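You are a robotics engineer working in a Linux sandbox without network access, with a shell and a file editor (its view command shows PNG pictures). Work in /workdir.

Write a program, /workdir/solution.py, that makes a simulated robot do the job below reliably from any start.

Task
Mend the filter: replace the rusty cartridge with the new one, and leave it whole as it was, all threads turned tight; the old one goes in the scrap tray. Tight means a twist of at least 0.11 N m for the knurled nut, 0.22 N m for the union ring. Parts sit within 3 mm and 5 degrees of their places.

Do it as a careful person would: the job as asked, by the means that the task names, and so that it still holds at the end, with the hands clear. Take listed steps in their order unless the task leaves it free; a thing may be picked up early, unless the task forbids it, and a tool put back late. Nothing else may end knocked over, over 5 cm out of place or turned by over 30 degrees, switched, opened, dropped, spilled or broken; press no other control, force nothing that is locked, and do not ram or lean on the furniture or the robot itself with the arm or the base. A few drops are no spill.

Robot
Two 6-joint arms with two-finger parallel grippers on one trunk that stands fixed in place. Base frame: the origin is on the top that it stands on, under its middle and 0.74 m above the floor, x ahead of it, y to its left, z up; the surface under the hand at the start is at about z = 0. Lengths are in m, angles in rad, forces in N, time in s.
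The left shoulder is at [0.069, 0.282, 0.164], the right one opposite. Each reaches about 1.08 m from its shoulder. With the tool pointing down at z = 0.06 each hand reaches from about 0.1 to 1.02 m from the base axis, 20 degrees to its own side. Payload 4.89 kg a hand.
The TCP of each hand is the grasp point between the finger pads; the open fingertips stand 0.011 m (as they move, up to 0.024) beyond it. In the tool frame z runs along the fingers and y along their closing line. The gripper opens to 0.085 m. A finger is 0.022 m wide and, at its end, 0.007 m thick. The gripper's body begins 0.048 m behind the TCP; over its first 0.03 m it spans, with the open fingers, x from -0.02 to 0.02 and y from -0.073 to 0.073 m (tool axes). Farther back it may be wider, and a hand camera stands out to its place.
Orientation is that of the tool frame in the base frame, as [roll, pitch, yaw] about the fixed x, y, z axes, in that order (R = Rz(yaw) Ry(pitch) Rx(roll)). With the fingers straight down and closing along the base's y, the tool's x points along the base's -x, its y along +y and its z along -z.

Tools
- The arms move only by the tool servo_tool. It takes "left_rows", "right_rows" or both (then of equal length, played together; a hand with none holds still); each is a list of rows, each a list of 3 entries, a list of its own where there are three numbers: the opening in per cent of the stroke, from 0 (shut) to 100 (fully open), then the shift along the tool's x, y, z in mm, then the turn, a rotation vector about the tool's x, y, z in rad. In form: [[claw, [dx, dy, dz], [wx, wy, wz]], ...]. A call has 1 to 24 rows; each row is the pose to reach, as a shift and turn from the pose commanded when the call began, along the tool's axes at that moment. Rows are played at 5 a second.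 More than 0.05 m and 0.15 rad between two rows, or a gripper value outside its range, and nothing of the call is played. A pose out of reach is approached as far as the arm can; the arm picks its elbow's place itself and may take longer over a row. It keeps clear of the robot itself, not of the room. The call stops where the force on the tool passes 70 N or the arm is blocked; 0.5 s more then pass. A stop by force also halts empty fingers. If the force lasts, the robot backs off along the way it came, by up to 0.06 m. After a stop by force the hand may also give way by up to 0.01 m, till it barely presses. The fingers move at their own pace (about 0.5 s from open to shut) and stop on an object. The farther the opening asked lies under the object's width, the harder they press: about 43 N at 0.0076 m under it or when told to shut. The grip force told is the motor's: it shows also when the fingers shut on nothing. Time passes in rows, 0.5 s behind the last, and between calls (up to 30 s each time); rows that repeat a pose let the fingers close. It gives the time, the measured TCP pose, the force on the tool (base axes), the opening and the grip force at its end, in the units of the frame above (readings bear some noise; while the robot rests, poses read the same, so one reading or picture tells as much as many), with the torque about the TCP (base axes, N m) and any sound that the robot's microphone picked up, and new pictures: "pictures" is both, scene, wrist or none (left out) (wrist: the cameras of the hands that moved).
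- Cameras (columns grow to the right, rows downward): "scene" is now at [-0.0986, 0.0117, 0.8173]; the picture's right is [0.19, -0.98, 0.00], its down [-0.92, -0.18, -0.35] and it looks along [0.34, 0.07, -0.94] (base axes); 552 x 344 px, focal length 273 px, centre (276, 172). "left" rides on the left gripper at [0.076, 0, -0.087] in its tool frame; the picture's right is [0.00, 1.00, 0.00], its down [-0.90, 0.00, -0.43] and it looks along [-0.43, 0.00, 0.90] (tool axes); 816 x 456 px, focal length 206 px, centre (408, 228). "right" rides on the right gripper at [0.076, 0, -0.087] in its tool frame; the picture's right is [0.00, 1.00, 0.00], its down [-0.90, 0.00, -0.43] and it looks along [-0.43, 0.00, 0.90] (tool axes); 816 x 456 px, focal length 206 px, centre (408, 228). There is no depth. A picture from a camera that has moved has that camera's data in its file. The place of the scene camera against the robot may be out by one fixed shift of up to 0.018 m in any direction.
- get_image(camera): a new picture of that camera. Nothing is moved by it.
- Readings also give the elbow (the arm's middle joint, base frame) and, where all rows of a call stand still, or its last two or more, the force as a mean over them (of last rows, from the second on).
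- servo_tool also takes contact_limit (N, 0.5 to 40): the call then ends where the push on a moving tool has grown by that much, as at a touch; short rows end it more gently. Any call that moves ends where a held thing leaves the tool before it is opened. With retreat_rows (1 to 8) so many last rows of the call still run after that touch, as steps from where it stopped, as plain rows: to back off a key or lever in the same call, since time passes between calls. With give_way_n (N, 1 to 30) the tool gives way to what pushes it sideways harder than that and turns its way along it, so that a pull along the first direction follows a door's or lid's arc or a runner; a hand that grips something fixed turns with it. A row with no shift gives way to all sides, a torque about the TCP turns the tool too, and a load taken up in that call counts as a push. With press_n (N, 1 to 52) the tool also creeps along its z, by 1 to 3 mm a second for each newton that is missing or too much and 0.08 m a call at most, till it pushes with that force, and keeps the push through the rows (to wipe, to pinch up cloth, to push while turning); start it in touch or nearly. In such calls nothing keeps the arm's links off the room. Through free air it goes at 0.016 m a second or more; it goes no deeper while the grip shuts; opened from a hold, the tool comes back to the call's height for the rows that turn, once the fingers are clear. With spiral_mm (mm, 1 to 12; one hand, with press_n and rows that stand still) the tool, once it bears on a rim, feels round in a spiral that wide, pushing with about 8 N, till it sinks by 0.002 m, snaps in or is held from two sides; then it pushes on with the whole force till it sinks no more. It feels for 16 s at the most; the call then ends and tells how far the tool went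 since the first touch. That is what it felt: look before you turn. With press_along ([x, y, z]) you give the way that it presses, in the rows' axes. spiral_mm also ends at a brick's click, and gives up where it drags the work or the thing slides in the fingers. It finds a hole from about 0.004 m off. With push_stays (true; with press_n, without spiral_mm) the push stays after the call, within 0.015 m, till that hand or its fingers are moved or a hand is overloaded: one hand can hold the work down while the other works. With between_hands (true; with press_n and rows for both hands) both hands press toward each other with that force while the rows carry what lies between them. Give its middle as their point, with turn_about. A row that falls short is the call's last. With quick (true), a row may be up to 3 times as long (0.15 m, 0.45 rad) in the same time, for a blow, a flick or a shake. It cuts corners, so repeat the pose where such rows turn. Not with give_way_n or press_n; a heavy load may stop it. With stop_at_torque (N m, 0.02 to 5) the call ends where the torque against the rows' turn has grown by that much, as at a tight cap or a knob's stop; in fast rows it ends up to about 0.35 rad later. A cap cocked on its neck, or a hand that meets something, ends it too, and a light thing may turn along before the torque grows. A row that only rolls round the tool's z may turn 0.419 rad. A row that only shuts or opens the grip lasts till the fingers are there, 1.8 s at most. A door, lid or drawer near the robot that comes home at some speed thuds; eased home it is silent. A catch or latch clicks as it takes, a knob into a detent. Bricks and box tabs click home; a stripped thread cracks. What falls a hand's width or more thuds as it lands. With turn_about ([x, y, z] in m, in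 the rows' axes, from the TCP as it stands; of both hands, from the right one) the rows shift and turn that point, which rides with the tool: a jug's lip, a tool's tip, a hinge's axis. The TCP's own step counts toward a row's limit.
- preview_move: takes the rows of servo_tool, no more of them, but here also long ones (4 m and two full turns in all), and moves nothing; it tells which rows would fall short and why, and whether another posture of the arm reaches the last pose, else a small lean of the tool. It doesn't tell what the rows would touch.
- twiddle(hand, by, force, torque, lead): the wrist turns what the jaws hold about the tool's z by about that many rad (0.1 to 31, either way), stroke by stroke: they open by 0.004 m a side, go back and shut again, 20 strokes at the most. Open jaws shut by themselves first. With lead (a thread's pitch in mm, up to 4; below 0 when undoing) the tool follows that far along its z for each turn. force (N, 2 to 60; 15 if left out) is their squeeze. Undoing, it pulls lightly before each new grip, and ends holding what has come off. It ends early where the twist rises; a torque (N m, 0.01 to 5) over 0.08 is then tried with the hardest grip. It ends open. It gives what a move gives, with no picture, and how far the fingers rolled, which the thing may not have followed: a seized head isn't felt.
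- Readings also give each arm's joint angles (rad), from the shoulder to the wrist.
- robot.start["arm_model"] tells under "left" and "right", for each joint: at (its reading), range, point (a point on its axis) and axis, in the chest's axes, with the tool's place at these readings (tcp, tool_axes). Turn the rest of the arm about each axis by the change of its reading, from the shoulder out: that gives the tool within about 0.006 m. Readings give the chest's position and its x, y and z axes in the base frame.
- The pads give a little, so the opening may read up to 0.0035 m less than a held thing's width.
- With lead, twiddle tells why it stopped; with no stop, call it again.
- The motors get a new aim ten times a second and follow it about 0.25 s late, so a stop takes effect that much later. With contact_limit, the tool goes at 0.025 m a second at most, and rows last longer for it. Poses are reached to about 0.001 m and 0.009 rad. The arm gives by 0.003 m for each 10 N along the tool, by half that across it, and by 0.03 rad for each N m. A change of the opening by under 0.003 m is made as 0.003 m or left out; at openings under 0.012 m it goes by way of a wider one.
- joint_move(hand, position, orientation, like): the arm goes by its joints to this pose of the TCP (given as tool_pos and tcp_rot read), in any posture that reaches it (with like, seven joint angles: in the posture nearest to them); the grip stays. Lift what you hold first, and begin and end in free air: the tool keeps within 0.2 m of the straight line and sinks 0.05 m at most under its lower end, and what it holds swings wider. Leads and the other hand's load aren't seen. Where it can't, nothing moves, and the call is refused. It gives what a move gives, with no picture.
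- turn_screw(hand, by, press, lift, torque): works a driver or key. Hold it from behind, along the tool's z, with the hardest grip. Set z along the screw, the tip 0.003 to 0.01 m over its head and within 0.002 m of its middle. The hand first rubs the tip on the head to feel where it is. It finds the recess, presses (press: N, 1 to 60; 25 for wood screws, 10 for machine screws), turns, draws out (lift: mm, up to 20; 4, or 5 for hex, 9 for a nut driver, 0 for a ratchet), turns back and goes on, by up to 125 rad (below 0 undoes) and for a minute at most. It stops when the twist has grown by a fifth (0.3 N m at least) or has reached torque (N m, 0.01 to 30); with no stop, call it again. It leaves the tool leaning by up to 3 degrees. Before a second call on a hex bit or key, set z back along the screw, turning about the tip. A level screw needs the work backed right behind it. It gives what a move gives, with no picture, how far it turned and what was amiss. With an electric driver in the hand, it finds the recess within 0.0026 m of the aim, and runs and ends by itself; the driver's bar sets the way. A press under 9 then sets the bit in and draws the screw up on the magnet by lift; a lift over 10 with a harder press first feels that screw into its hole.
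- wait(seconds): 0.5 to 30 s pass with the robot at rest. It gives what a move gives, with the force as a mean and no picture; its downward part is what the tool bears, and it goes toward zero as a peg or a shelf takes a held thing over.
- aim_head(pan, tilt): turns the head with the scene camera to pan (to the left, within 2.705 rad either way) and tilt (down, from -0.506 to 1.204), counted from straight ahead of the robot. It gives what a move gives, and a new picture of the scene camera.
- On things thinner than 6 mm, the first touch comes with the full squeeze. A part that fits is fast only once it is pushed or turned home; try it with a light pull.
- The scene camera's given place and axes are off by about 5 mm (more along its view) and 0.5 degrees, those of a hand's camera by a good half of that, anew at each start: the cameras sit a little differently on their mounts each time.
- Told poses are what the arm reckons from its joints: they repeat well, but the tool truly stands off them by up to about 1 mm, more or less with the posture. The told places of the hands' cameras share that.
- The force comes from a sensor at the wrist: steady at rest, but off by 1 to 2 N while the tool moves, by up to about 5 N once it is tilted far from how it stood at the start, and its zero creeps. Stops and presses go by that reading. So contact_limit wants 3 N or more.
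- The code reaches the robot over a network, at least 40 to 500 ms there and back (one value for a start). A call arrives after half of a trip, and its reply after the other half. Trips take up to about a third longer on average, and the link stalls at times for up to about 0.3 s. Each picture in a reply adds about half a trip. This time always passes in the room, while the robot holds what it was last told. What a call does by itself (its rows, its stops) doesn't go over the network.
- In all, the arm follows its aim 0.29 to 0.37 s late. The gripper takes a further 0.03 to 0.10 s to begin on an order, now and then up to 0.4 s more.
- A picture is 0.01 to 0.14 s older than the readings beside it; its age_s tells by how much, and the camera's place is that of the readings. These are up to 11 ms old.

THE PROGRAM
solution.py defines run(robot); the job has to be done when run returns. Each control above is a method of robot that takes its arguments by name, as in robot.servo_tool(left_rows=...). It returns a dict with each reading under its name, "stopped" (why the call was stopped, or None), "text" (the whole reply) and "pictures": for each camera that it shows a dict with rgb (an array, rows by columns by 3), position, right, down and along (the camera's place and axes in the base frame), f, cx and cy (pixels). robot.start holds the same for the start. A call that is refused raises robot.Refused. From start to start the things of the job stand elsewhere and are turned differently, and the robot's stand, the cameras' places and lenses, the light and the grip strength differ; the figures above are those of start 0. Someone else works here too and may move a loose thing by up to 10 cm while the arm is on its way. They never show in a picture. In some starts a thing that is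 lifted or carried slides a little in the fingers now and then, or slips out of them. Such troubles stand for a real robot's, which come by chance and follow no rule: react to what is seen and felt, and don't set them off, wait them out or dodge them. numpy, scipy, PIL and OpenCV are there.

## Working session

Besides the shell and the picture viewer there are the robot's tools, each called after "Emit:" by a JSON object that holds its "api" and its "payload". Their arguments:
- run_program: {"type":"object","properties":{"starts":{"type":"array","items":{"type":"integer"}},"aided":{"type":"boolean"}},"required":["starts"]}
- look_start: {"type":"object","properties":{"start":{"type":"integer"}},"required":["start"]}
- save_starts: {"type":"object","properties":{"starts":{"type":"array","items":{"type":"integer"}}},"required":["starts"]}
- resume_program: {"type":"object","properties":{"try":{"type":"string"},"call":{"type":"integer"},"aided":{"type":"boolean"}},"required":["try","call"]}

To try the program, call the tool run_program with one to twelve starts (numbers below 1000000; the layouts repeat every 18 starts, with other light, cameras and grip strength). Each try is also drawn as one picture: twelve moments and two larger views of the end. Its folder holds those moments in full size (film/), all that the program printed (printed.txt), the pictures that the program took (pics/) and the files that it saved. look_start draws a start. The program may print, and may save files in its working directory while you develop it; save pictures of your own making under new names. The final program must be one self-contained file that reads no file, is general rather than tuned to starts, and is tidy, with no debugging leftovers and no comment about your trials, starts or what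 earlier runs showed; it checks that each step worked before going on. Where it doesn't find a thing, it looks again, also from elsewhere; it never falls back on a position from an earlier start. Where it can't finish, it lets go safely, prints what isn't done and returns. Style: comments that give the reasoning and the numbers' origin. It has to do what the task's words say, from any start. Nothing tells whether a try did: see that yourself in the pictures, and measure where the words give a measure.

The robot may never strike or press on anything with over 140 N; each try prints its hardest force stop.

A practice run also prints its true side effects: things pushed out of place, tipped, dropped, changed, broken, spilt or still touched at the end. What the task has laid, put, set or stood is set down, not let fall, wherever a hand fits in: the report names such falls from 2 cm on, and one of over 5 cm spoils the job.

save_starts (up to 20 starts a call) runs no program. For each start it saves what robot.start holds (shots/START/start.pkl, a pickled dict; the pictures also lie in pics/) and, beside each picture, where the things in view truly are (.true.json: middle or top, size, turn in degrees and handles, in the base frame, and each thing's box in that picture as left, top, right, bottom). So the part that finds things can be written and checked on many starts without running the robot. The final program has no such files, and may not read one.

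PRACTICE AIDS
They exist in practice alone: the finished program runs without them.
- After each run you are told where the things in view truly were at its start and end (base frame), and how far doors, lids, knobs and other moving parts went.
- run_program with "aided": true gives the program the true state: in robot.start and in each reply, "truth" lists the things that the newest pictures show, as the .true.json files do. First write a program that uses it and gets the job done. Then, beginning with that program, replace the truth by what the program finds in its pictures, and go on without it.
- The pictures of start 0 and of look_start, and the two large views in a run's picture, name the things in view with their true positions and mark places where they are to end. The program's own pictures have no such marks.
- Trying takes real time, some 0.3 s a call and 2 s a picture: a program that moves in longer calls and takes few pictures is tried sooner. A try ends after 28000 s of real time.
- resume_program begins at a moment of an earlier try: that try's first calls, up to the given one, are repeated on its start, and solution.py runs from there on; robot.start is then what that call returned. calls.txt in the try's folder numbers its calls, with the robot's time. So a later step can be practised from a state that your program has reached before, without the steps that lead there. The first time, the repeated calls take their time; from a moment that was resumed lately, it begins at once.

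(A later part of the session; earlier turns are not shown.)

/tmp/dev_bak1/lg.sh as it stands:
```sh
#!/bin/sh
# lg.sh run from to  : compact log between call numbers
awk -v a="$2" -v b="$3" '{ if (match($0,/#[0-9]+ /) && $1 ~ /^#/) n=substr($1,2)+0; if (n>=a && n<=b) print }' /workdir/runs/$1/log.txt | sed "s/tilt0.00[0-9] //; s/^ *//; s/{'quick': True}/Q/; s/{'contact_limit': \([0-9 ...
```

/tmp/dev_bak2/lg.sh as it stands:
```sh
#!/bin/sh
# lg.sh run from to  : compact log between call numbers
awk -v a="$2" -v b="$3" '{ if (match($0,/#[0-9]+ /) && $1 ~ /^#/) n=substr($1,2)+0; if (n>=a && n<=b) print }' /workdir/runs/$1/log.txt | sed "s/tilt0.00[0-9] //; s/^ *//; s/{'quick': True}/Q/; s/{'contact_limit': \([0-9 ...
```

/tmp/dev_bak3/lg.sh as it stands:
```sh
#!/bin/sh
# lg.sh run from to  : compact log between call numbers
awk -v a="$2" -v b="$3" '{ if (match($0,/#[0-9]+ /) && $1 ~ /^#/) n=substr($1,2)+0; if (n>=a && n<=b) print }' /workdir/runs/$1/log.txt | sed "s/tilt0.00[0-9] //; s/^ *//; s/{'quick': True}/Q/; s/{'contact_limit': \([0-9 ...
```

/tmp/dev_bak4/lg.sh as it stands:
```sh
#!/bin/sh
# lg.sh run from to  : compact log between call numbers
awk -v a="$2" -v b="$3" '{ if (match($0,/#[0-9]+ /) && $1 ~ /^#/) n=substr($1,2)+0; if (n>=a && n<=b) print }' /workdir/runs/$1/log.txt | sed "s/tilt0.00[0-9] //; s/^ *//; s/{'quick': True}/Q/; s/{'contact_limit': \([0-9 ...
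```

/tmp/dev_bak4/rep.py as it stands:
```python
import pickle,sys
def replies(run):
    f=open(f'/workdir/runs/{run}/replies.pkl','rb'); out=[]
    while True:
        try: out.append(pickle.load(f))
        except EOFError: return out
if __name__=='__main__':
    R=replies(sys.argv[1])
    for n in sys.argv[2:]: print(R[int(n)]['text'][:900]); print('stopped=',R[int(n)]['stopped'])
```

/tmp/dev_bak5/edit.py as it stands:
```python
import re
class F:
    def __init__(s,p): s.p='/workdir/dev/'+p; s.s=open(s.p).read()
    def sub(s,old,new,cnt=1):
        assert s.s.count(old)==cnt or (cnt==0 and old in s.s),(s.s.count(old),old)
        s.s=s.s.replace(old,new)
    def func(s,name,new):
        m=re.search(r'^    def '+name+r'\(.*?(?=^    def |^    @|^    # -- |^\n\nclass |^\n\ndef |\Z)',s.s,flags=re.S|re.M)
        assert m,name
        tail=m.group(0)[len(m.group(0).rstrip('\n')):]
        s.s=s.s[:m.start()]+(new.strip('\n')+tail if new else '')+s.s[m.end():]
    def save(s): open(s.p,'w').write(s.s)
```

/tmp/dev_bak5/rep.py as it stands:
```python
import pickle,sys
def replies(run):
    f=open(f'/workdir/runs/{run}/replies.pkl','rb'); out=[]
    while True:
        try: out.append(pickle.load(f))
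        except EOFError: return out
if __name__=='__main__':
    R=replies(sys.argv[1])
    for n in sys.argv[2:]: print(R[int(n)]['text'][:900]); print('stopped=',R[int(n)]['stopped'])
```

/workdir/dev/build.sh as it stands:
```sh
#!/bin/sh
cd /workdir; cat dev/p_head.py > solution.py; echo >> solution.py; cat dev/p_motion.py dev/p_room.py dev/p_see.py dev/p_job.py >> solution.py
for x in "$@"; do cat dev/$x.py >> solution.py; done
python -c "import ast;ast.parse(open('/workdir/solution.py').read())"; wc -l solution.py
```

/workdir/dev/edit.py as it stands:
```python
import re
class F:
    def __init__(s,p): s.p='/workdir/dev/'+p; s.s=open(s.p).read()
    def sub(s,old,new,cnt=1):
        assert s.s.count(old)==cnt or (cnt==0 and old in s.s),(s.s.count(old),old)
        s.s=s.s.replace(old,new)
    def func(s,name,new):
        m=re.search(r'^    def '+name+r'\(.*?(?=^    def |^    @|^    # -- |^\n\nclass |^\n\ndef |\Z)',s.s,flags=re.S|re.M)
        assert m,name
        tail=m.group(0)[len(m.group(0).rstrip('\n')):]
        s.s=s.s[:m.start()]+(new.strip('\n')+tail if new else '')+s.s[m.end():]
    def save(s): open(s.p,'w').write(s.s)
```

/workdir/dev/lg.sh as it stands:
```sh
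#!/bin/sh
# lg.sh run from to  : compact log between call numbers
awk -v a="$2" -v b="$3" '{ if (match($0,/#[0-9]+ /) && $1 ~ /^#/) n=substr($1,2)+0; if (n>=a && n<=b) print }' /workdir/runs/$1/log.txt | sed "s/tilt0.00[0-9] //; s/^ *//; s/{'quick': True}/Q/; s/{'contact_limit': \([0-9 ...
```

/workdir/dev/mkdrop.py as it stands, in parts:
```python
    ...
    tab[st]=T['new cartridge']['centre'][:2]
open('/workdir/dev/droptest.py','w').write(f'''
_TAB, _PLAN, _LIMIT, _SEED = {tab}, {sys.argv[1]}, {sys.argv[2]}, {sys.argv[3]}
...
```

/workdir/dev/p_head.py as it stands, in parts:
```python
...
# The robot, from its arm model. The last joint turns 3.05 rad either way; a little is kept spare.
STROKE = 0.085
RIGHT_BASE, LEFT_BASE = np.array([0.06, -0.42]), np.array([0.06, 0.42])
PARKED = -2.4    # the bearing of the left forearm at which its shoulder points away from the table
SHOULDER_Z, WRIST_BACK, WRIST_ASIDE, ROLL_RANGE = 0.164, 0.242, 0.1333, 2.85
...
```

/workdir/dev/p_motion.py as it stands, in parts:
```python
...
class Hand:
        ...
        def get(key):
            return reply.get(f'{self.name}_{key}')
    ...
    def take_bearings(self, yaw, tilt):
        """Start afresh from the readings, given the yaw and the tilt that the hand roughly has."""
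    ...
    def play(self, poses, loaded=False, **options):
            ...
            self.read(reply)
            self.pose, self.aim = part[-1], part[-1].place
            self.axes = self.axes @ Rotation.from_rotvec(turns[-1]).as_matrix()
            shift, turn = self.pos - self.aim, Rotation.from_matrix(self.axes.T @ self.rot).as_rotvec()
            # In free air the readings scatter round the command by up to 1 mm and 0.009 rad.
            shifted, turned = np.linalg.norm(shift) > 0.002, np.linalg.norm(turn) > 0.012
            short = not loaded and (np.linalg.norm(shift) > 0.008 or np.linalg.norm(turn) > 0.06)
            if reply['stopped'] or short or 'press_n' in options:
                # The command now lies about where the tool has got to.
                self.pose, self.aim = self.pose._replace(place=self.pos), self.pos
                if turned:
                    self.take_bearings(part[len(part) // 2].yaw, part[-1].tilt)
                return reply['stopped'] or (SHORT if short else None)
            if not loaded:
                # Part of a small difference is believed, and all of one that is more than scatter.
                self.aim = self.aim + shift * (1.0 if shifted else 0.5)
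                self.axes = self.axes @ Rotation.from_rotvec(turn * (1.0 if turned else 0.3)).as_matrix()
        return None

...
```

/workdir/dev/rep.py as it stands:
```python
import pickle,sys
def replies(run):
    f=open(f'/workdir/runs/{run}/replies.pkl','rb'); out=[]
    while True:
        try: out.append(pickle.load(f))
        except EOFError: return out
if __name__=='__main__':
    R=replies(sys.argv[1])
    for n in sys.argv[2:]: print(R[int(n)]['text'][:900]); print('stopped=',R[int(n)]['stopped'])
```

```bash
cd /workdir && dev/lg.sh 028_start62 0 6 150 | head -14; dev/lg.sh 029_start61 0 60 110 | grep -v "^undone\|w36\|picture" | head -60
```

```text
start_nut()
#1 t419.3 r14 {'press_n': 4, 'stop_at_torque': 0.18} p[190.2 150.3 186.0] yaw-1.737 w22.4/26 F[-0.6 -1.6 4.1] Tz0.050 
is_fast()
#2 t420.6 r2  p[190.2 150.3 186.0] yaw-1.735 w22.4/26 F[0.3 0.1 -6.0] Tz0.000 
#3 t421.6 r1  p[190.2 150.3 186.0] yaw-1.735 w22.4/25 F[-0.1 -1.1 1.8] Tz0.000 
is_fast -> True 
start_nut -> True 
#4 t423.3 r2  p[190.2 150.3 184.0] yaw-1.735 w44.3/0 F[0.1 -0.2 0.0] Tz0.010 
#5 t424.8 r3  p[189.2 150.6 250.9] yaw-1.735 w44.3/0 F[0.3 -0.3 -0.9] Tz0.000 
#6 t425.9 r1  p[190.3 150.4 250.6] yaw-1.735 w44.3/0 F[-0.1 -0.2 -1.1] Tz0.000 
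do_up(knurled nut)
approach(knurled nut, 3.9673)
start_nut()
#1 t501.6 r14 {'press_n': 4, 'stop_at_torque': 0.18} p[90.6 150.4 186.4] yaw-1.573 w22.7/30 F[-3.6 1.8 3.2] Tz
is_fast()
#2 t503.1 r2  p[90.6 150.3 186.4] yaw-1.577 w22.7/30 F[-3.6 4.4 -5.9] Tz-0.010 
#3 t504.3 r1  p[90.5 150.3 186.4] yaw-1.573 w22.7/30 F[-3.9 2.0 3.3] Tz-0.020 
is_fast -> True 
start_nut -> True 
#4 t506.4 r2  p[90.5 150.3 186.3] yaw-1.576 w44.6/0 F[-0.2 0.4 0.6] Tz0.000 
#5 t508.1 r3  p[91.7 150.1 249.6] yaw-1.568 w44.6/0 F[-0.3 0.0 0.3] Tz0.000 
#6 t509.4 r1  p[90.3 150.5 249.3] yaw-1.568 w44.6/0 F[-0.2 -0.1 0.2] Tz-0.010 
do_up(knurled nut)
approach(knurled nut, 4.1325)
#7 t514.3 r19 Q p[90.3 150.2 216.0] yaw-2.151 w44.6/0 F[-0.1 -0.2 0.9] Tz0.010 
#8 t515.6 r1  p[90.4 150.2 216.2] yaw-2.151 w44.6/0 F[-0.2 -0.3 1.1] Tz0.010 
#9 t517.8 r2 CL8 p[89.8 149.8 185.8] yaw-2.151 w44.6/0 F[0.1 -0.2 0.5] Tz0.010 
#10 t519.5 r2  p[90.3 149.6 186.1] yaw-2.153 w22.3/28 F[2.8 -1.1 1.5] Tz-0.010 
#11 t523.4 r14 ST0.252 p[90.4 149.7 185.2] yaw-1.564 w22.3/28 F[0.1 0.5 0.8] Tz0.010 
#13 t529.1 r2  p[90.3 149.8 184.9] yaw-2.146 w22.3/29 F[0.7 -0.2 1.4] Tz0.010 
#14 t533.0 r14 ST0.252 p[90.6 149.7 183.7] yaw-1.564 w22.3/29 F[-0.1 0.3 0.4] Tz0.020 
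#16 t538.7 r2  p[90.4 149.6 183.9] yaw-2.149 w22.3/29 F[3.6 -1.7 0.5] Tz0.000 
#17 t542.6 r14 ST0.252 p[90.4 149.4 183.1] yaw-1.566 w22.3/29 F[3.8 -2.2 1.0] Tz0.020 
#19 t549.0 r2  p[90.5 150.1 183.6] yaw-2.152 w22.7/29 F[3.0 1.3 0.8] Tz0.000 
#20 t552.9 r14 ST0.252 p[90.3 150.3 182.8] yaw-1.569 w22.7/29 F[3.4 1.7 0.3] Tz0.020 
#22 t558.8 r2  p[90.2 149.8 182.6] yaw-2.152 w22.7/29 F[2.1 -1.3 1.3] Tz-0.010 
#23 t562.7 r14 ST0.252 p[90.3 149.6 181.6] yaw-1.564 w22.7/29 F[2.8 1.3 0.5] Tz0.010 
#25 t568.6 r2  p[90.3 149.7 181.3] yaw-2.154 w22.7/29 F[1.6 -0.4 0.2] Tz0.000 
#26 t572.5 r14 ST0.144 p[90.3 149.7 181.1] yaw2.035 w22.7/29 F[3.3 1.5 0.2] Tz0.010 
#28 t577.2 r2  p[90.2 149.7 181.8] yaw-2.155 w22.7/28 F[1.4 -0.6 0.9] Tz0.010 
#29 t581.5 r14 ST0.144 p[90.2 150.0 181.5] yaw2.032 w22.7/28 F[1.0 0.4 0.5] Tz0.040 STOP14 the torque grew by 
torque_up(knurled nut)
#32 t587.1 r2  p[90.5 149.9 181.5] yaw-2.152 w22.7/28 F[0.7 -0.5 0.8] Tz-0.010 
#33 t588.4 r1  p[90.4 149.9 181.5] yaw-2.199 w22.7/28 F[3.1 0.1 3.0] Tz0.150 
#34 t589.7 r1  p[90.4 149.9 181.5] yaw-2.257 w22.7/28 F[2.8 0.4 2.5] Tz0.200 
#35 t591.0 r1  p[90.4 149.8 181.4] yaw-2.323 w22.7/28 F[0.6 -0.4 2.7] Tz0.160 
#36 t592.3 r1  p[90.3 149.7 181.3] yaw-2.385 w22.7/28 F[0.4 -0.7 0.7] Tz0.140 
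#37 t593.6 r1  p[90.3 149.7 181.3] yaw-2.447 w22.7/28 F[0.0 -0.1 0.7] Tz0.080 
#38 t594.8 r1  p[90.3 149.7 181.3] yaw-2.505 w22.3/27 F[-0.2 0.1 0.5] Tz0.090 
#39 t596.1 r1  p[90.2 149.7 181.3] yaw-2.563 w22.0/27 F[0.0 0.3 0.0] Tz0.200 
torque_up -> False 
zero after -0.010
#42 t601.1 r2  p[90.6 150.2 181.1] yaw-2.149 w22.7/29 F[2.4 0.4 2.6] Tz0.010 
#43 t602.4 r14 ST0.144 p[90.5 149.9 181.1] yaw-2.175 w22.3/29 F[0.0 -0.8 0.5] Tz-0.130 STOP2 the torque grew b
torque_up(knurled nut)
#46 t606.8 r2  p[90.4 150.0 181.3] yaw-2.144 w22.3/28 F[2.1 -1.8 0.9] Tz-0.010 
#47 t608.0 r1  p[90.4 149.8 181.2] yaw-2.196 w22.3/29 F[1.5 -3.7 0.6] Tz0.270 
#48 t609.3 r1  p[90.5 150.1 181.2] yaw-2.252 w22.3/29 F[2.3 -2.3 0.3] Tz0.300 
torque_up -> True 
zero after 0.010
do_up -> True 
```

```bash
cd /workdir/dev && cat > /tmp/e3.py <<'EOF'
import sys
sys.path.insert(0,'/workdir/dev')
from edit import F
f=F('p_motion.py')
f.sub('''                # The command now lies about where the tool has got to.
                self.pose, self.aim = self.pose._replace(place=self.pos), self.pos
                if turned:
                    self.take_bearings(part[len(part) // 2].yaw, part[-1].tilt)
''','''                if turned:
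                    self.take_bearings(part[len(part) // 2].yaw, part[-1].tilt)
                # The command now lies about where the tool has got to, or in a push beyond that.
                self.aim = self.pos + GIVE * options.get('press_n', 0) * self.rot[:, 2]
                self.pose = self.pose._replace(place=self.aim)
''')
f.save()
f=F('p_head.py')
f.sub('''STROKE = 0.085
''','''STROKE = 0.085
GIVE = 0.0003    # of the arm, for each newton along the tool
''')
f.save()
EOF
python /tmp/e3.py && cd .. && python dev/mkdrop.py "{0:'flip',7:'flip',8:'flip',6:'bowl',15:'bowl',3:'bowl',12:'bowl',16:'bowl'}" 400 3 && dev/build.sh shim droptest
```

```text
1555 solution.py
```

Emit:
{"api": "run_program", "payload": {"starts": [0,7,8,6,15,3,12,16], "aided": true}}

```text
start 0: the program ran to its end; ended at 930 s after 436 calls; force stops 0; side effects: none; picture: runs/030_start0/film.png
truly, at the start (base frame, m): new cartridge middle [0.227, -0.025, 0.038], turned -11.0 degrees; end disc middle [0.19, 0.15, 0.15], turned -90.0 degrees; filter bowl middle [0.19, 0.15, 0.122], turned -90.0 degrees; knurled nut middle [0.19, 0.15, 0.161], turned -90.0 degrees; union ring middle [0.19, 0.15, 0.065], turned -90.0 degrees; rusty cartridge middle [0.19, 0.15, 0.109], turned -90.0 degrees; scrap tray top [0.21, -0.18, 0.004], turned -90.0 degrees; leaflet middle [0.436, 0.163, 0.133], turned -87.0 degrees
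truly, at the end (base frame, m): new cartridge middle [0.227, -0.025, 0.038], turned -11.0 degrees; end disc middle [0.19, 0.15, 0.15], turned -116.0 degrees; filter bowl middle [0.39, -0.179, 0.056], turned -82.0 degrees; knurled nut middle [0.19, 0.15, 0.161], turned 152.0 degrees; union ring middle [0.39, -0.18, 0.009], turned -49.0 degrees; rusty cartridge middle [0.19, 0.15, 0.109], turned -116.0 degrees; scrap tray top [0.21, -0.18, 0.004], turned -90.0 degrees; leaflet middle [0.436, 0.163, 0.133], turned -87.0 degrees; scrap tray middle [0.21, -0.18, 0.013], turned -90.0 degrees
flipped 172 [433 -345 6] tilt 179 
installed 436 [190 150 161] tilt 0 ['#210 the knurled nut does not take the thread.', '#248 the knurled nut has slipped from the fingers.', '#318 the knurled nut does not take the thread.', '#375 the knurled nut has slipped from the fingers.']
end #436 t=929

start 7: the program ran to its end; ended at 703 s after 367 calls; force stops 0; side effects: none; picture: runs/030_start7/film.png
truly, at the start (base frame, m): new cartridge middle [0.121, 0.226, 0.038], turned -33.0 degrees; end disc middle [0.09, 0.15, 0.15], turned -90.0 degrees; filter bowl middle [0.09, 0.15, 0.122], turned -90.0 degrees; knurled nut middle [0.09, 0.15, 0.161], turned -90.0 degrees; union ring middle [0.09, 0.15, 0.065], turned -90.0 degrees; rusty cartridge middle [0.09, 0.15, 0.109], turned -90.0 degrees; scrap tray top [0.153, -0.035, 0.004], turned -167.0 degrees; leaflet middle [0.397, 0.116, 0.133], turned -90.0 degrees
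truly, at the end (base frame, m): new cartridge middle [0.121, 0.226, 0.038], turned -33.0 degrees; end disc middle [0.09, 0.15, 0.15], turned -93.0 degrees; filter bowl middle [0.21, 0.159, 0.056], turned -90.0 degrees; knurled nut middle [0.09, 0.15, 0.161], turned 9.0 degrees; union ring middle [0.21, 0.158, 0.009], turned -61.0 degrees; rusty cartridge middle [0.09, 0.15, 0.108], turned -93.0 degrees; scrap tray top [0.153, -0.035, 0.004], turned -167.0 degrees; scrap tray middle [0.153, -0.035, 0.013], turned -167.0 degrees; leaflet middle [0.397, 0.116, 0.133], turned -90.0 degrees
flipped 208 [422 -270 6] tilt 180 
installed 367 [90 150 161] tilt 0 ['#237 the knurled nut does not take the thread.', '#255 the fingers did not close on the knurled nut.']
end #367 t=703

start 8: the program ran to its end; ended at 728 s after 403 calls; force stops 0; side effects: none; picture: runs/030_start8/film.png
truly, at the start (base frame, m): new cartridge middle [0.292, 0.163, 0.038], turned 134.0 degrees; end disc middle [0.19, 0.15, 0.15], turned -90.0 degrees; filter bowl middle [0.19, 0.15, 0.122], turned -90.0 degrees; knurled nut middle [0.19, 0.15, 0.161], turned -90.0 degrees; union ring middle [0.19, 0.15, 0.065], turned -90.0 degrees; rusty cartridge middle [0.19, 0.15, 0.109], turned -90.0 degrees; scrap tray top [0.21, -0.18, 0.004], turned -90.0 degrees; leaflet middle [0.48, 0.231, 0.133], turned -88.0 degrees
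truly, at the end (base frame, m): new cartridge middle [0.292, 0.163, 0.038], turned 134.0 degrees; end disc middle [0.189, 0.15, 0.15], turned -106.0 degrees; filter bowl middle [0.271, 0.0, 0.056], turned -85.0 degrees; knurled nut middle [0.19, 0.15, 0.161], turned 40.0 degrees; union ring middle [0.271, 0.0, 0.009], turned -25.0 degrees; rusty cartridge middle [0.189, 0.15, 0.109], turned -106.0 degrees; scrap tray top [0.21, -0.18, 0.004], turned -90.0 degrees; leaflet middle [0.48, 0.231, 0.133], turned -88.0 degrees; scrap tray middle [0.21, -0.18, 0.013], turned -90.0 degrees
flipped 170 [443 -147 6] tilt 180 
installed 403 [190 150 161] tilt 0 ['#205 the knurled nut does not take the thread.', '#262 the knurled nut has slipped from the fingers.', '#278 the fingers did not close on the knurled nut.', '#292 the fingers did not close on the knurled nut.']
end #403 t=728

start 6: the program ran to its end; ended at 954 s after 512 calls; force stops 0; side effects: sf bowl was dropped, not set down; picture: runs/030_start6/film.png
truly, at the start (base frame, m): new cartridge middle [0.196, -0.003, 0.038], turned -21.0 degrees; end disc middle [0.19, 0.15, 0.15], turned -90.0 degrees; filter bowl middle [0.19, 0.15, 0.122], turned -90.0 degrees; knurled nut middle [0.19, 0.15, 0.161], turned -90.0 degrees; union ring middle [0.19, 0.15, 0.065], turned -90.0 degrees; rusty cartridge middle [0.19, 0.15, 0.109], turned -90.0 degrees; scrap tray top [0.165, -0.129, 0.004], turned 158.0 degrees; leaflet middle [0.479, 0.144, 0.133], turned -71.0 degrees
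truly, at the end (base frame, m): new cartridge middle [0.196, -0.003, 0.038], turned -21.0 degrees; end disc middle [0.19, 0.15, 0.15], turned -90.0 degrees; filter bowl middle [0.429, -0.258, 0.056], turned -127.0 degrees; knurled nut middle [0.19, 0.15, 0.161], turned -90.0 degrees; union ring middle [0.476, -0.346, 0.009], turned -176.0 degrees; rusty cartridge middle [0.19, 0.15, 0.109], turned -90.0 degrees; scrap tray top [0.165, -0.129, 0.004], turned 158.0 degrees; scrap tray middle [0.165, -0.129, 0.013], turned 158.0 degrees
#163 bowl fell [309 36 56] tilt 0 ring [309 36 9] 0 -> 17s 9 36 9] 0 ['#124 the bowl does not come off.']
#180 bowl fell [311 39 56] tilt 0 ring [311 39 9] 0 -> 17s 1 39 9] 0 
#197 bowl fell [313 38 56] tilt 0 ring [313 38 9] 0 -> 14s 3 38 9] 0 
#210 bowl fell [327 123 26] tilt 95 ring [289 119 29] 90 -> 93s -259 9] 0 
#260 bowl fell [266 8 26] tilt 95 ring [246 43 29] 90 -> 54s -262 9] 0 
#512 STUCK too many setbacks [429 -258 56] tilt 180 ring [476 -346 9] 180 ['#366 the fingers did not close on the bowl.', '#385 the fingers did not close on the bowl.', '#404 the fingers did not close on the bowl.', '#423 the fingers did not close on the bowl.', '#442 the fingers did not close on the bowl.', '#461 the fingers did not close on the bowl.', '#498 the fingers did not close on the bowl.', '#512 the fingers did not close on the bowl.']
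end #512 t=954

start 15: the program ran to its end; ended at 665 s after 349 calls; force stops 0; side effects: sf bowl was dropped, not set down; picture: runs/030_start15/film.png
truly, at the start (base frame, m): new cartridge middle [0.078, 0.138, 0.038], turned -15.0 degrees; end disc middle [0.19, 0.15, 0.15], turned -90.0 degrees; filter bowl middle [0.19, 0.15, 0.122], turned -90.0 degrees; knurled nut middle [0.19, 0.15, 0.161], turned -90.0 degrees; union ring middle [0.19, 0.15, 0.065], turned -90.0 degrees; rusty cartridge middle [0.19, 0.15, 0.109], turned -90.0 degrees; scrap tray top [0.246, 0.006, 0.004], turned 5.0 degrees; leaflet middle [0.489, 0.049, 0.133], turned -83.0 degrees; scrap tray middle [0.246, 0.006, 0.013], turned 5.0 degrees
truly, at the end (base frame, m): new cartridge middle [0.078, 0.138, 0.038], turned -15.0 degrees; end disc middle [0.19, 0.15, 0.15], turned -90.0 degrees; filter bowl middle [0.27, -0.161, 0.056], turned -72.0 degrees; knurled nut middle [0.19, 0.15, 0.161], turned -90.0 degrees; union ring middle [0.27, -0.161, 0.009], turned -80.0 degrees; rusty cartridge middle [0.19, 0.15, 0.109], turned -90.0 degrees; scrap tray top [0.246, 0.002, 0.004], turned 4.0 degrees; scrap tray middle [0.246, 0.002, 0.013], turned 4.0 degrees; leaflet middle [0.496, 0.046, 0.133], turned -84.0 degrees
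#94 bowl fell [290 122 25] tilt 94 ring [292 73 29] 90 -> 55s -335 9] 0 
#129 bowl fell [351 146 26] tilt 95 ring [362 115 29] 90 -> 57s -336 9] 0 
#164 bowl fell [339 -140 56] tilt 0 ring [339 -140 9] 0 -> 18s -140 9] 0 
#178 bowl fell [354 171 25] tilt 94 ring [364 115 30] 94 -> 107s -338 9] 0 ['#192 the hand met something on its way to the bowl.', '#206 the hand met something on its way to the bowl.']
#241 bowl fell [211 5 36] tilt 104 ring [203 56 49] 110 -> 97s -345 9] 0 
#290 bowl fell [359 127 25] tilt 95 ring [370 82 30] 92 -> 93s -339 9] 0 
end #349 t=665

start 3: the program ran to its end; ended at 615 s after 328 calls; force stops 0; side effects: sf bowl was dropped, not set down; picture: runs/030_start3/film.png
truly, at the start (base frame, m): new cartridge middle [0.277, -0.047, 0.038], turned -71.0 degrees; end disc middle [0.19, 0.15, 0.15], turned -90.0 degrees; filter bowl middle [0.19, 0.15, 0.122], turned -90.0 degrees; knurled nut middle [0.19, 0.15, 0.161], turned -90.0 degrees; union ring middle [0.19, 0.15, 0.065], turned -90.0 degrees; rusty cartridge middle [0.19, 0.15, 0.109], turned -90.0 degrees; scrap tray top [0.21, -0.18, 0.004], turned -90.0 degrees; leaflet middle [0.409, 0.264, 0.133], turned -109.0 degrees
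truly, at the end (base frame, m): new cartridge middle [0.156, -0.041, 0.015], turned -26.0 degrees; end disc middle [0.19, 0.15, 0.15], turned -90.0 degrees; filter bowl middle [0.37, -0.059, 0.056], turned 77.0 degrees; knurled nut middle [0.19, 0.15, 0.161], turned -90.0 degrees; union ring middle [0.37, -0.059, 0.009], turned 110.0 degrees; rusty cartridge middle [0.19, 0.15, 0.109], turned -90.0 degrees; scrap tray top [0.21, -0.18, 0.004], turned -90.0 degrees; scrap tray middle [0.21, -0.18, 0.013], turned -90.0 degrees; leaflet middle [0.409, 0.265, 0.133], turned -109.0 degrees
#97 bowl fell [407 -80 56] tilt 0 ring [407 -80 9] 0 -> 21s  -80 9] 0 
#112 bowl fell [409 -77 56] tilt 0 ring [409 -77 9] 0 -> 25s  -77 9] 0 
#131 bowl fell [283 7 25] tilt 95 ring [253 40 29] 90 -> 63s -142 9] 0 
#168 bowl fell [400 -81 56] tilt 0 ring [400 -81 9] 0 -> 26s  -81 9] 0 
#186 bowl fell [219 4 25] tilt 95 ring [223 46 29] 90 -> 100s -143 9] 0 
#241 bowl fell [450 -139 56] tilt 0 ring [450 -139 9] 0 -> 29s -139 9] 0 
#260 bowl fell [457 -143 56] tilt 0 ring [457 -142 9] 0 -> 23s -142 9] 0 
#275 bowl fell [236 -8 25] tilt 95 ring [221 35 29] 90 -> 56s -143 9] 0 
#308 bowl fell [427 -113 56] tilt 0 ring [427 -113 9] 0 -> 23s -113 9] 0 
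end #328 t=615

start 12: the program ran to its end; ended at 1128 s after 494 calls; force stops 0; side effects: sf bowl is still touched; sf bowl was dropped, not set down; picture: runs/030_start12/film.png
truly, at the start (base frame, m): new cartridge middle [0.048, 0.163, 0.038], turned -155.0 degrees; end disc middle [0.19, 0.15, 0.15], turned -90.0 degrees; filter bowl middle [0.19, 0.15, 0.122], turned -90.0 degrees; knurled nut middle [0.19, 0.15, 0.161], turned -90.0 degrees; union ring middle [0.19, 0.15, 0.065], turned -90.0 degrees; rusty cartridge middle [0.19, 0.15, 0.109], turned -90.0 degrees; scrap tray top [0.169, -0.105, 0.004], turned 91.0 degrees; leaflet middle [0.447, 0.17, 0.133], turned -106.0 degrees
truly, at the end (base frame, m): new cartridge middle [0.048, 0.163, 0.038], turned -155.0 degrees; end disc middle [0.19, 0.15, 0.15], turned -90.0 degrees; filter bowl middle [0.412, -0.223, 0.027], turned -139.0 degrees; knurled nut middle [0.19, 0.15, 0.161], turned -90.0 degrees; union ring middle [0.431, -0.248, 0.029], turned 36.0 degrees; rusty cartridge middle [0.19, 0.15, 0.109], turned -90.0 degrees; scrap tray top [0.168, -0.106, 0.004], turned 91.0 degrees; scrap tray middle [0.168, -0.106, 0.013], turned 91.0 degrees; leaflet middle [0.458, 0.17, 0.133], turned -104.0 degrees
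#94 bowl fell [249 42 56] tilt 0 ring [249 42 9] 0 -> 25s 9 42 9] 0 
#109 bowl fell [250 43 56] tilt 0 ring [251 43 9] 0 -> 30s 1 43 9] 0 
#128 bowl fell [259 -39 26] tilt 96 ring [241 -17 29] 90 -> 68s -223 9] 0 
#163 bowl fell [383 -172 56] tilt 0 ring [383 -172 9] 0 -> 33s -173 9] 0 
#182 bowl fell [266 11 56] tilt 0 ring [266 11 9] 0 -> 30s 6 12 9] 0 
#201 bowl fell [267 11 56] tilt 0 ring [266 11 9] 0 -> 31s 6 11 9] 0 
#220 bowl fell [266 11 56] tilt 0 ring [266 10 9] 0 -> 27s 6 10 9] 0 
#235 bowl fell [243 60 56] tilt 0 ring [243 60 9] 0 -> 31s 3 60 9] 0 
#494 STUCK too many setbacks [412 -223 27] tilt 89 ring [431 -248 29] 90 ['#270 the hand met something on its way to the bowl.', '#286 the hand met something on its way to the bowl.', '#304 the fingers did not close on the bowl.', '#361 the fingers did not close on the bowl.', '#399 the fingers did not close on the bowl.', '#437 the fingers did not close on the bowl.', '#456 the fingers did not close on the bowl.', '#494 the fingers did not close on the bowl.']
end #494 t=1127

start 16: the program ran to its end; ended at 696 s after 345 calls; force stops 0; side effects: none; picture: runs/030_start16/film.png
truly, at the start (base frame, m): new cartridge middle [0.077, 0.067, 0.038], turned 69.0 degrees; end disc middle [0.14, 0.15, 0.15], turned -90.0 degrees; filter bowl middle [0.14, 0.15, 0.122], turned -90.0 degrees; knurled nut middle [0.14, 0.15, 0.161], turned -90.0 degrees; union ring middle [0.14, 0.15, 0.065], turned -90.0 degrees; rusty cartridge middle [0.14, 0.15, 0.109], turned -90.0 degrees; scrap tray top [0.13, -0.077, 0.004], turned 83.0 degrees; leaflet middle [0.394, 0.267, 0.133], turned -69.0 degrees; scrap tray middle [0.13, -0.077, 0.013], turned 83.0 degrees
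truly, at the end (base frame, m): new cartridge middle [0.077, 0.067, 0.038], turned 69.0 degrees; end disc middle [0.14, 0.15, 0.15], turned -90.0 degrees; filter bowl middle [0.31, -0.059, 0.056], turned -98.0 degrees; knurled nut middle [0.14, 0.15, 0.161], turned -90.0 degrees; union ring middle [0.31, -0.059, 0.009], turned -44.0 degrees; rusty cartridge middle [0.14, 0.15, 0.109], turned -90.0 degrees; scrap tray top [0.13, -0.077, 0.004], turned 83.0 degrees; scrap tray middle [0.13, -0.077, 0.013], turned 83.0 degrees; leaflet middle [0.396, 0.268, 0.133], turned -69.0 degrees
#94 bowl fell [303 -84 26] tilt 95 ring [267 -89 30] 97 -> 57s -141 9] 0 
#127 bowl fell [316 -92 56] tilt 0 ring [317 -92 9] 0 -> 27s  -92 9] 0 
#146 bowl fell [322 114 25] tilt 94 ring [304 167 30] 92 -> 158s -140 9] 0 ['#160 the hand met something on its way to the bowl.', '#175 the hand met something on its way to the bowl.']
#226 bowl fell [316 52 26] tilt 95 ring [266 37 30] 87 -> 98s -141 9] 0 
#277 bowl fell [305 -66 56] tilt 0 ring [304 -66 9] 0 -> 18s  -66 9] 0 
#291 bowl fell [281 115 26] tilt 95 ring [242 109 29] 90 -> 91s -138 9] 0 
end #345 t=696
```

```bash
cd /workdir && dev/lg.sh 030_start6 295 366 150 | grep "^= \|leaning_grip.*bowl.*f)\|!!\|INJECT\|^lower\|stand_clear\|seek_glass\|CL" | head -50; python - <<'EOF' | head -30
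import sys; sys.path.insert(0,'/workdir/dev')
from rep import replies
R=replies('030_start6'); last=None
for n in range(290,368):
    t={x['name']:x for x in R[n].get('truth') or []}
    if 'filter bowl' in t and 'union ring' in t:
        s=(t['filter bowl']['centre'],t['filter bowl']['tilt'],t['union ring']['centre'],t['union ring']['tilt'])
        if last is None or max(abs(a-b) for a,b in zip(s[0]+s[2],last[0]+last[2]))>0.004: print(n,s); last=s
EOF
```

```text
= bowl [265.8 25.7 9.0] 0.84  err [2.8 0.7 -22.0] (truth#295 tilt 105)
= new cartridge [196.7 -2.7 37.5] 0.91  err [0.7 0.3 -0.5] (truth#295 tilt 0)
= bowl [262.5 27.0 30.7] 1.33 LYING [-0.47 0.81 0.34] err [-0.5 2.0 -0.3] (truth#297 tilt 105)
stand_clear(bowl, again=True)
= bowl [265.1 21.9 29.4] 1.03 LYING [-0.50 0.87 0.00] err [2.1 -3.1 -1.6] (truth#305 tilt 105)
seek_glass((view47,view48,view49,view50), [265.1 21.9 29.4], [-500.0 866.0 0.0]) -> ([275.4 0.7 25.1],[-438.2 898.9 0.0]) 
= glass err [-0.6 0.7 -0.9]
leaning_grip(bowl, [275.4 0.7 25.1], [-438.2 898.9 0.0], (f)) -> (0.0050,[-438.2 898.9 0.0],([285.2 -19.5 36.9],2.0244,0.0000,0.0660),0.0440,0.0000) 
#307 t553.9 r24 CL5 p[285.2 -19.2 45.6] yaw2.021 w66.4/0 F[-0.4 0.3 -0.3] Tz0.000 
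#308 t555.4 r3 CL5 p[285.3 -19.2 37.1] yaw2.021 w66.4/0 F[-0.2 0.4 -0.3] Tz0.010 
lower([430.0 -260.0 0.0])
#312 t567.6 r24 CL4 p[430.6 -259.5 44.2] yaw2.074 w43.2/38 F[-0.3 0.7 -1.1] Tz0.030 
#313 t569.1 r7 CL4 p[430.5 -260.5 37.4] yaw2.074 w43.2/38 F[-0.4 0.7 0.6] Tz0.020 STOP4 changed by as much as was asked; the commanded pose now lies o
stand_clear(bowl, again=True)
= bowl [405.4 -215.5 29.4] 0.98 LYING [-0.50 0.87 0.00] err [-0.6 0.5 0.4] (truth#318 tilt 90)
= bowl [405.5 -214.9 29.4] 1.15 LYING [-0.50 0.87 0.00] err [-0.5 1.1 0.4] (truth#324 tilt 90)
seek_glass((view51,view52,view53,view54), [405.5 -214.9 29.4], [-500.0 866.0 0.0]) -> ([419.3 -238.8 24.4],[-500.0 866.0 0.0]) 
= glass err [-0.7 2.2 -1.6]
leaning_grip(bowl, [419.3 -238.8 24.4], [-500.0 866.0 0.0], (f)) -> (0.0050,[-500.0 866.0 0.0],([430.5 -258.2 36.2],2.0944,0.0000,0.0660),0.0440,0.000
#326 t593.9 r24 CL5 p[430.2 -258.6 45.4] yaw2.093 w66.0/0 F[-0.4 0.7 -0.4] Tz0.010 
#327 t595.3 r3 CL5 p[430.3 -258.6 35.7] yaw2.093 w66.0/0 F[-0.5 0.8 0.1] Tz0.020 
lower([430.0 -260.0 0.0])
#331 t606.5 r24 CL4 p[430.1 -259.9 44.2] yaw2.076 w43.2/31 F[-0.5 0.4 -0.6] Tz0.000 
#332 t608.0 r7 CL4 p[430.7 -259.9 37.1] yaw2.076 w43.2/32 F[-0.5 0.5 1.1] Tz0.000 STOP4 changed by as much as was asked; the commanded pose now lies o
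stand_clear(bowl, again=True)
= bowl [410.3 -222.0 29.4] 0.98 LYING [-0.50 0.87 0.00] err [0.3 0.0 0.4] (truth#337 tilt 90)
= bowl [410.1 -221.2 29.4] 1.16 LYING [-0.50 0.87 0.00] err [0.1 0.8 0.4] (truth#343 tilt 90)
seek_glass((view55,view56,view57,view58), [410.1 -221.2 29.4], [-500.0 866.0 0.0]) -> ([419.9 -238.3 25.8],[-500.0 866.0 0.0]) 
= glass err [-1.1 4.7 -0.2]
leaning_grip(bowl, [419.9 -238.3 25.8], [-500.0 866.0 0.0], (f)) -> (0.0041,[-500.0 866.0 0.0],([431.1 -257.7 37.6],2.0944,0.0000,0.0660),0.0440,0.000
#345 t632.6 r24 CL5 p[431.7 -257.7 47.0] yaw2.093 w66.0/0 F[-0.9 0.6 0.3] Tz0.010 
#346 t634.0 r3 CL5 p[430.7 -257.1 37.3] yaw2.093 w66.0/0 F[-0.6 0.4 -0.1] Tz0.020 
lower([430.0 -260.0 0.0])
#350 t645.0 r24 CL4 p[429.7 -260.0 44.2] yaw2.074 w43.2/32 F[-0.7 0.2 -0.3] Tz0.020 
#351 t646.4 r7 CL4 p[430.0 -260.3 39.4] yaw2.074 w43.2/31 F[-0.3 0.6 1.3] Tz0.040 STOP4 changed by as much as was asked; the commanded pose now lies o
stand_clear(bowl, again=True)
= bowl [421.2 -242.1 29.4] 1.08 LYING [-0.50 0.87 0.00] err [0.2 0.9 0.4] (truth#356 tilt 90)
= bowl [421.3 -241.6 29.4] 1.19 LYING [-0.50 0.87 0.00] err [0.3 1.4 0.4] (truth#362 tilt 90)
seek_glass((view59,view60,view61,view62), [421.3 -241.6 29.4], [-500.0 866.0 0.0]) -> ([419.3 -238.1 29.4],[-500.0 866.0 0.0]) 
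= glass err [-1.7 2.9 2.4]
leaning_grip(bowl, [419.3 -238.1 29.4], [-500.0 866.0 0.0], (f)) -> (0.0118,[-500.0 866.0 0.0],([398.3 -201.8 37.7],2.0944,-0.7854,0.0660),0.0440,0.78
#364 t672.2 r24 CL5 p[398.3 -201.9 46.9] yaw2.093 tilt0.784 w66.4/0 F[1.1 0.3 1.7] Tz-0.140 
#365 t673.6 r3 CL5 p[398.2 -201.8 37.7] yaw2.093 tilt0.784 w66.4/0 F[1.2 0.1 1.2] Tz-0.150 
!! Setback the fingers did not close on the bowl
290 ([0.429, -0.262, 0.086], 0, [0.429, -0.262, 0.029], 0)
291 ([0.276, 0.0, 0.026], 96, [0.263, 0.025, 0.031], 105)
309 ([0.276, 0.0, 0.026], 95, [0.26, 0.033, 0.029], 90)
310 ([0.276, 0.0, 0.065], 95, [0.262, 0.029, 0.066], 84)
311 ([0.42, -0.241, 0.128], 95, [0.405, -0.213, 0.13], 84)
312 ([0.42, -0.241, 0.033], 95, [0.405, -0.212, 0.034], 84)
313 ([0.42, -0.242, 0.026], 96, [0.407, -0.217, 0.03], 94)
329 ([0.42, -0.241, 0.067], 96, [0.407, -0.218, 0.067], 85)
330 ([0.42, -0.242, 0.129], 93, [0.408, -0.219, 0.129], 82)
331 ([0.42, -0.242, 0.034], 93, [0.408, -0.219, 0.034], 82)
332 ([0.421, -0.242, 0.027], 94, [0.41, -0.223, 0.029], 91)
348 ([0.422, -0.243, 0.067], 96, [0.42, -0.239, 0.066], 85)
349 ([0.421, -0.244, 0.129], 96, [0.419, -0.241, 0.127], 85)
350 ([0.421, -0.245, 0.033], 96, [0.419, -0.241, 0.032], 85)
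352 ([0.421, -0.241, 0.027], 88, [0.421, -0.243, 0.029], 90)
```

```bash
cd /workdir && dev/lg.sh 030_start12 255 362 140 | grep "^= bowl.*LYING\|leaning_grip.*bowl.*f)\|!!\|INJECT\|^lower\|stand_clear\|seek_glass" | head -40; python - <<'EOF' | head -30
import sys; sys.path.insert(0,'/workdir/dev')
from rep import replies
R=replies('030_start12'); last=None
for n in range(254,365):
    t={x['name']:x for x in R[n].get('truth') or []}
    if 'filter bowl' in t and 'union ring' in t:
        s=(t['filter bowl']['centre'],t['filter bowl']['tilt'],t['union ring']['centre'],t['union ring']['tilt'])
        if last is None or max(abs(a-b) for a,b in zip(s[0]+s[2],last[0]+last[2]))>0.006: print(n,s); last=s
EOF
```

```text
= bowl [302.5 94.9 29.4] 1.39 LYING [0.00 1.00 0.00] err [-0.5 0.9 0.4] (truth#258 tilt 90)
stand_clear(bowl, again=False)
= bowl [302.8 93.9 29.4] 1.23 LYING [0.00 1.00 0.00] err [-0.2 -0.1 0.4] (truth#268 tilt 90)
seek_glass((view57,view58,view59,view60), [302.8 93.9 29.4], [0.0 1000.0 0.0]) -> ([300.1 74.8 24.1],[139.5 990.2 0.0]) 
leaning_grip(bowl, [300.1 74.8 24.1], [-139.5 -990.2 -0.0], (f)) -> (-0.1481,[-139.5 -990.2 -0.0],([303.9 101.4 35.0],1.4308,-0.3927,0.0660)
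!! Setback the hand met something on its way to the bowl
= bowl [302.8 94.9 29.4] 1.39 LYING [-0.00 -1.00 -0.00] err [-0.2 0.9 0.4] (truth#274 tilt 90)
= bowl [302.8 94.9 29.4] 1.40 LYING [-0.00 -1.00 -0.00] err [-0.2 0.9 0.4] (truth#274 tilt 90)
stand_clear(bowl, again=False)
= bowl [302.7 94.0 29.4] 1.24 LYING [-0.00 -1.00 -0.00] err [-0.3 -0.0 0.4] (truth#284 tilt 90)
seek_glass((view63,view64,view65,view66), [302.7 94.0 29.4], [-0.0 -1000.0 -0.0]) -> ([298.6 75.1 24.1],[-208.5 -978.0 0.0]) 
leaning_grip(bowl, [298.6 75.1 24.1], [-208.5 -978.0 0.0], (f)) -> (-0.1868,[-208.5 -978.0 0.0],([291.6 42.3 35.9],1.3608,0.0000,0.0660),0.0
!! Setback the hand met something on its way to the bowl
= bowl [302.8 94.7 29.4] 1.38 LYING [-0.00 -1.00 -0.00] err [-0.2 0.7 0.4] (truth#290 tilt 90)
= bowl [302.8 94.7 29.4] 1.38 LYING [-0.00 -1.00 -0.00] err [-0.2 0.7 0.4] (truth#290 tilt 90)
stand_clear(bowl, again=False)
= bowl [302.7 94.0 29.4] 1.23 LYING [-0.00 -1.00 -0.00] err [-0.3 0.0 0.4] (truth#300 tilt 90)
seek_glass((view69,view70,view71,view72), [302.7 94.0 29.4], [-0.0 -1000.0 -0.0]) -> ([298.7 75.2 24.1],[-208.5 -978.0 0.0]) 
leaning_grip(bowl, [298.7 75.2 24.1], [-208.5 -978.0 0.0], (f)) -> (-0.1895,[-208.5 -978.0 0.0],([303.3 97.1 35.9],1.3608,0.0000,0.0660),0.0
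!! Setback the fingers did not close on the bowl
= bowl [301.6 94.9 29.4] 1.38 LYING [-0.00 -1.00 -0.00] err [-0.4 0.9 0.4] (truth#309 tilt 90)
= bowl [301.6 94.9 29.4] 1.39 LYING [-0.00 -1.00 -0.00] err [-0.4 0.9 0.4] (truth#309 tilt 90)
stand_clear(bowl, again=False)
= bowl [301.8 93.9 29.4] 1.24 LYING [-0.00 -1.00 -0.00] err [-0.2 -0.1 0.4] (truth#319 tilt 90)
seek_glass((view75,view76,view77,view78), [301.8 93.9 29.4], [-0.0 -1000.0 -0.0]) -> ([297.7 74.7 25.8],[-208.5 -978.0 0.0]) 
leaning_grip(bowl, [297.7 74.7 25.8], [-208.5 -978.0 0.0], (f)) -> (-0.2119,[-208.5 -978.0 0.0],([291.6 46.2 36.7],1.3608,-0.3927,0.0660),0.
lower([410.0 -220.0 0.0])
stand_clear(bowl, again=True)
= bowl [396.8 -203.7 29.4] 1.10 LYING [0.50 -0.87 -0.00] err [-1.2 -0.7 0.4] (truth#332 tilt 90)
= bowl [397.0 -203.6 29.4] 1.24 LYING [0.50 -0.87 -0.00] err [-1.0 -0.6 0.4] (truth#338 tilt 90)
seek_glass((view79,view80,view81,view82), [397.0 -203.6 29.4], [500.0 -866.0 -0.0]) -> ([388.1 -190.3 29.4],[559.3 -828.9 0.0]) 
leaning_grip(bowl, [388.1 -190.3 29.4], [559.3 -828.9 0.0], (f)) -> (-0.0004,[559.3 -828.9 0.0],([375.6 -171.7 41.2],2.1644,0.0000,0.0660),0
lower([410.0 -220.0 0.0])
stand_clear(bowl, again=True)
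= bowl [440.2 -262.9 29.4] 1.22 LYING [-0.50 0.87 0.00] err [-0.8 -0.9 0.4] (truth#357 tilt 90)
seek_glass((view83,view84,view85,view86), [440.2 -262.9 29.4], [-500.0 866.0 0.0]) -> ([423.1 -240.9 26.9],[-616.0 787.8 0.0]) 
leaning_grip(bowl, [423.1 -240.9 26.9], [-616.0 787.8 0.0], (f)) -> (0.0169,[-616.0 787.8 0.0],([397.2 -207.9 35.2],2.2344,-0.7854,0.0660),0
!! Setback the fingers did not close on the bowl
254 ([0.301, 0.076, 0.027], 97, [0.303, 0.094, 0.029], 90)
324 ([0.298, 0.076, 0.067], 97, [0.302, 0.093, 0.067], 87)
325 ([0.393, -0.195, 0.129], 96, [0.398, -0.201, 0.126], 85)
326 ([0.393, -0.194, 0.033], 96, [0.398, -0.201, 0.03], 85)
328 ([0.39, -0.192, 0.027], 88, [0.398, -0.203, 0.029], 90)
343 ([0.39, -0.191, 0.067], 88, [0.401, -0.207, 0.065], 79)
344 ([0.424, -0.24, 0.125], 89, [0.436, -0.256, 0.123], 79)
345 ([0.424, -0.24, 0.03], 89, [0.441, -0.261, 0.03], 89)
```

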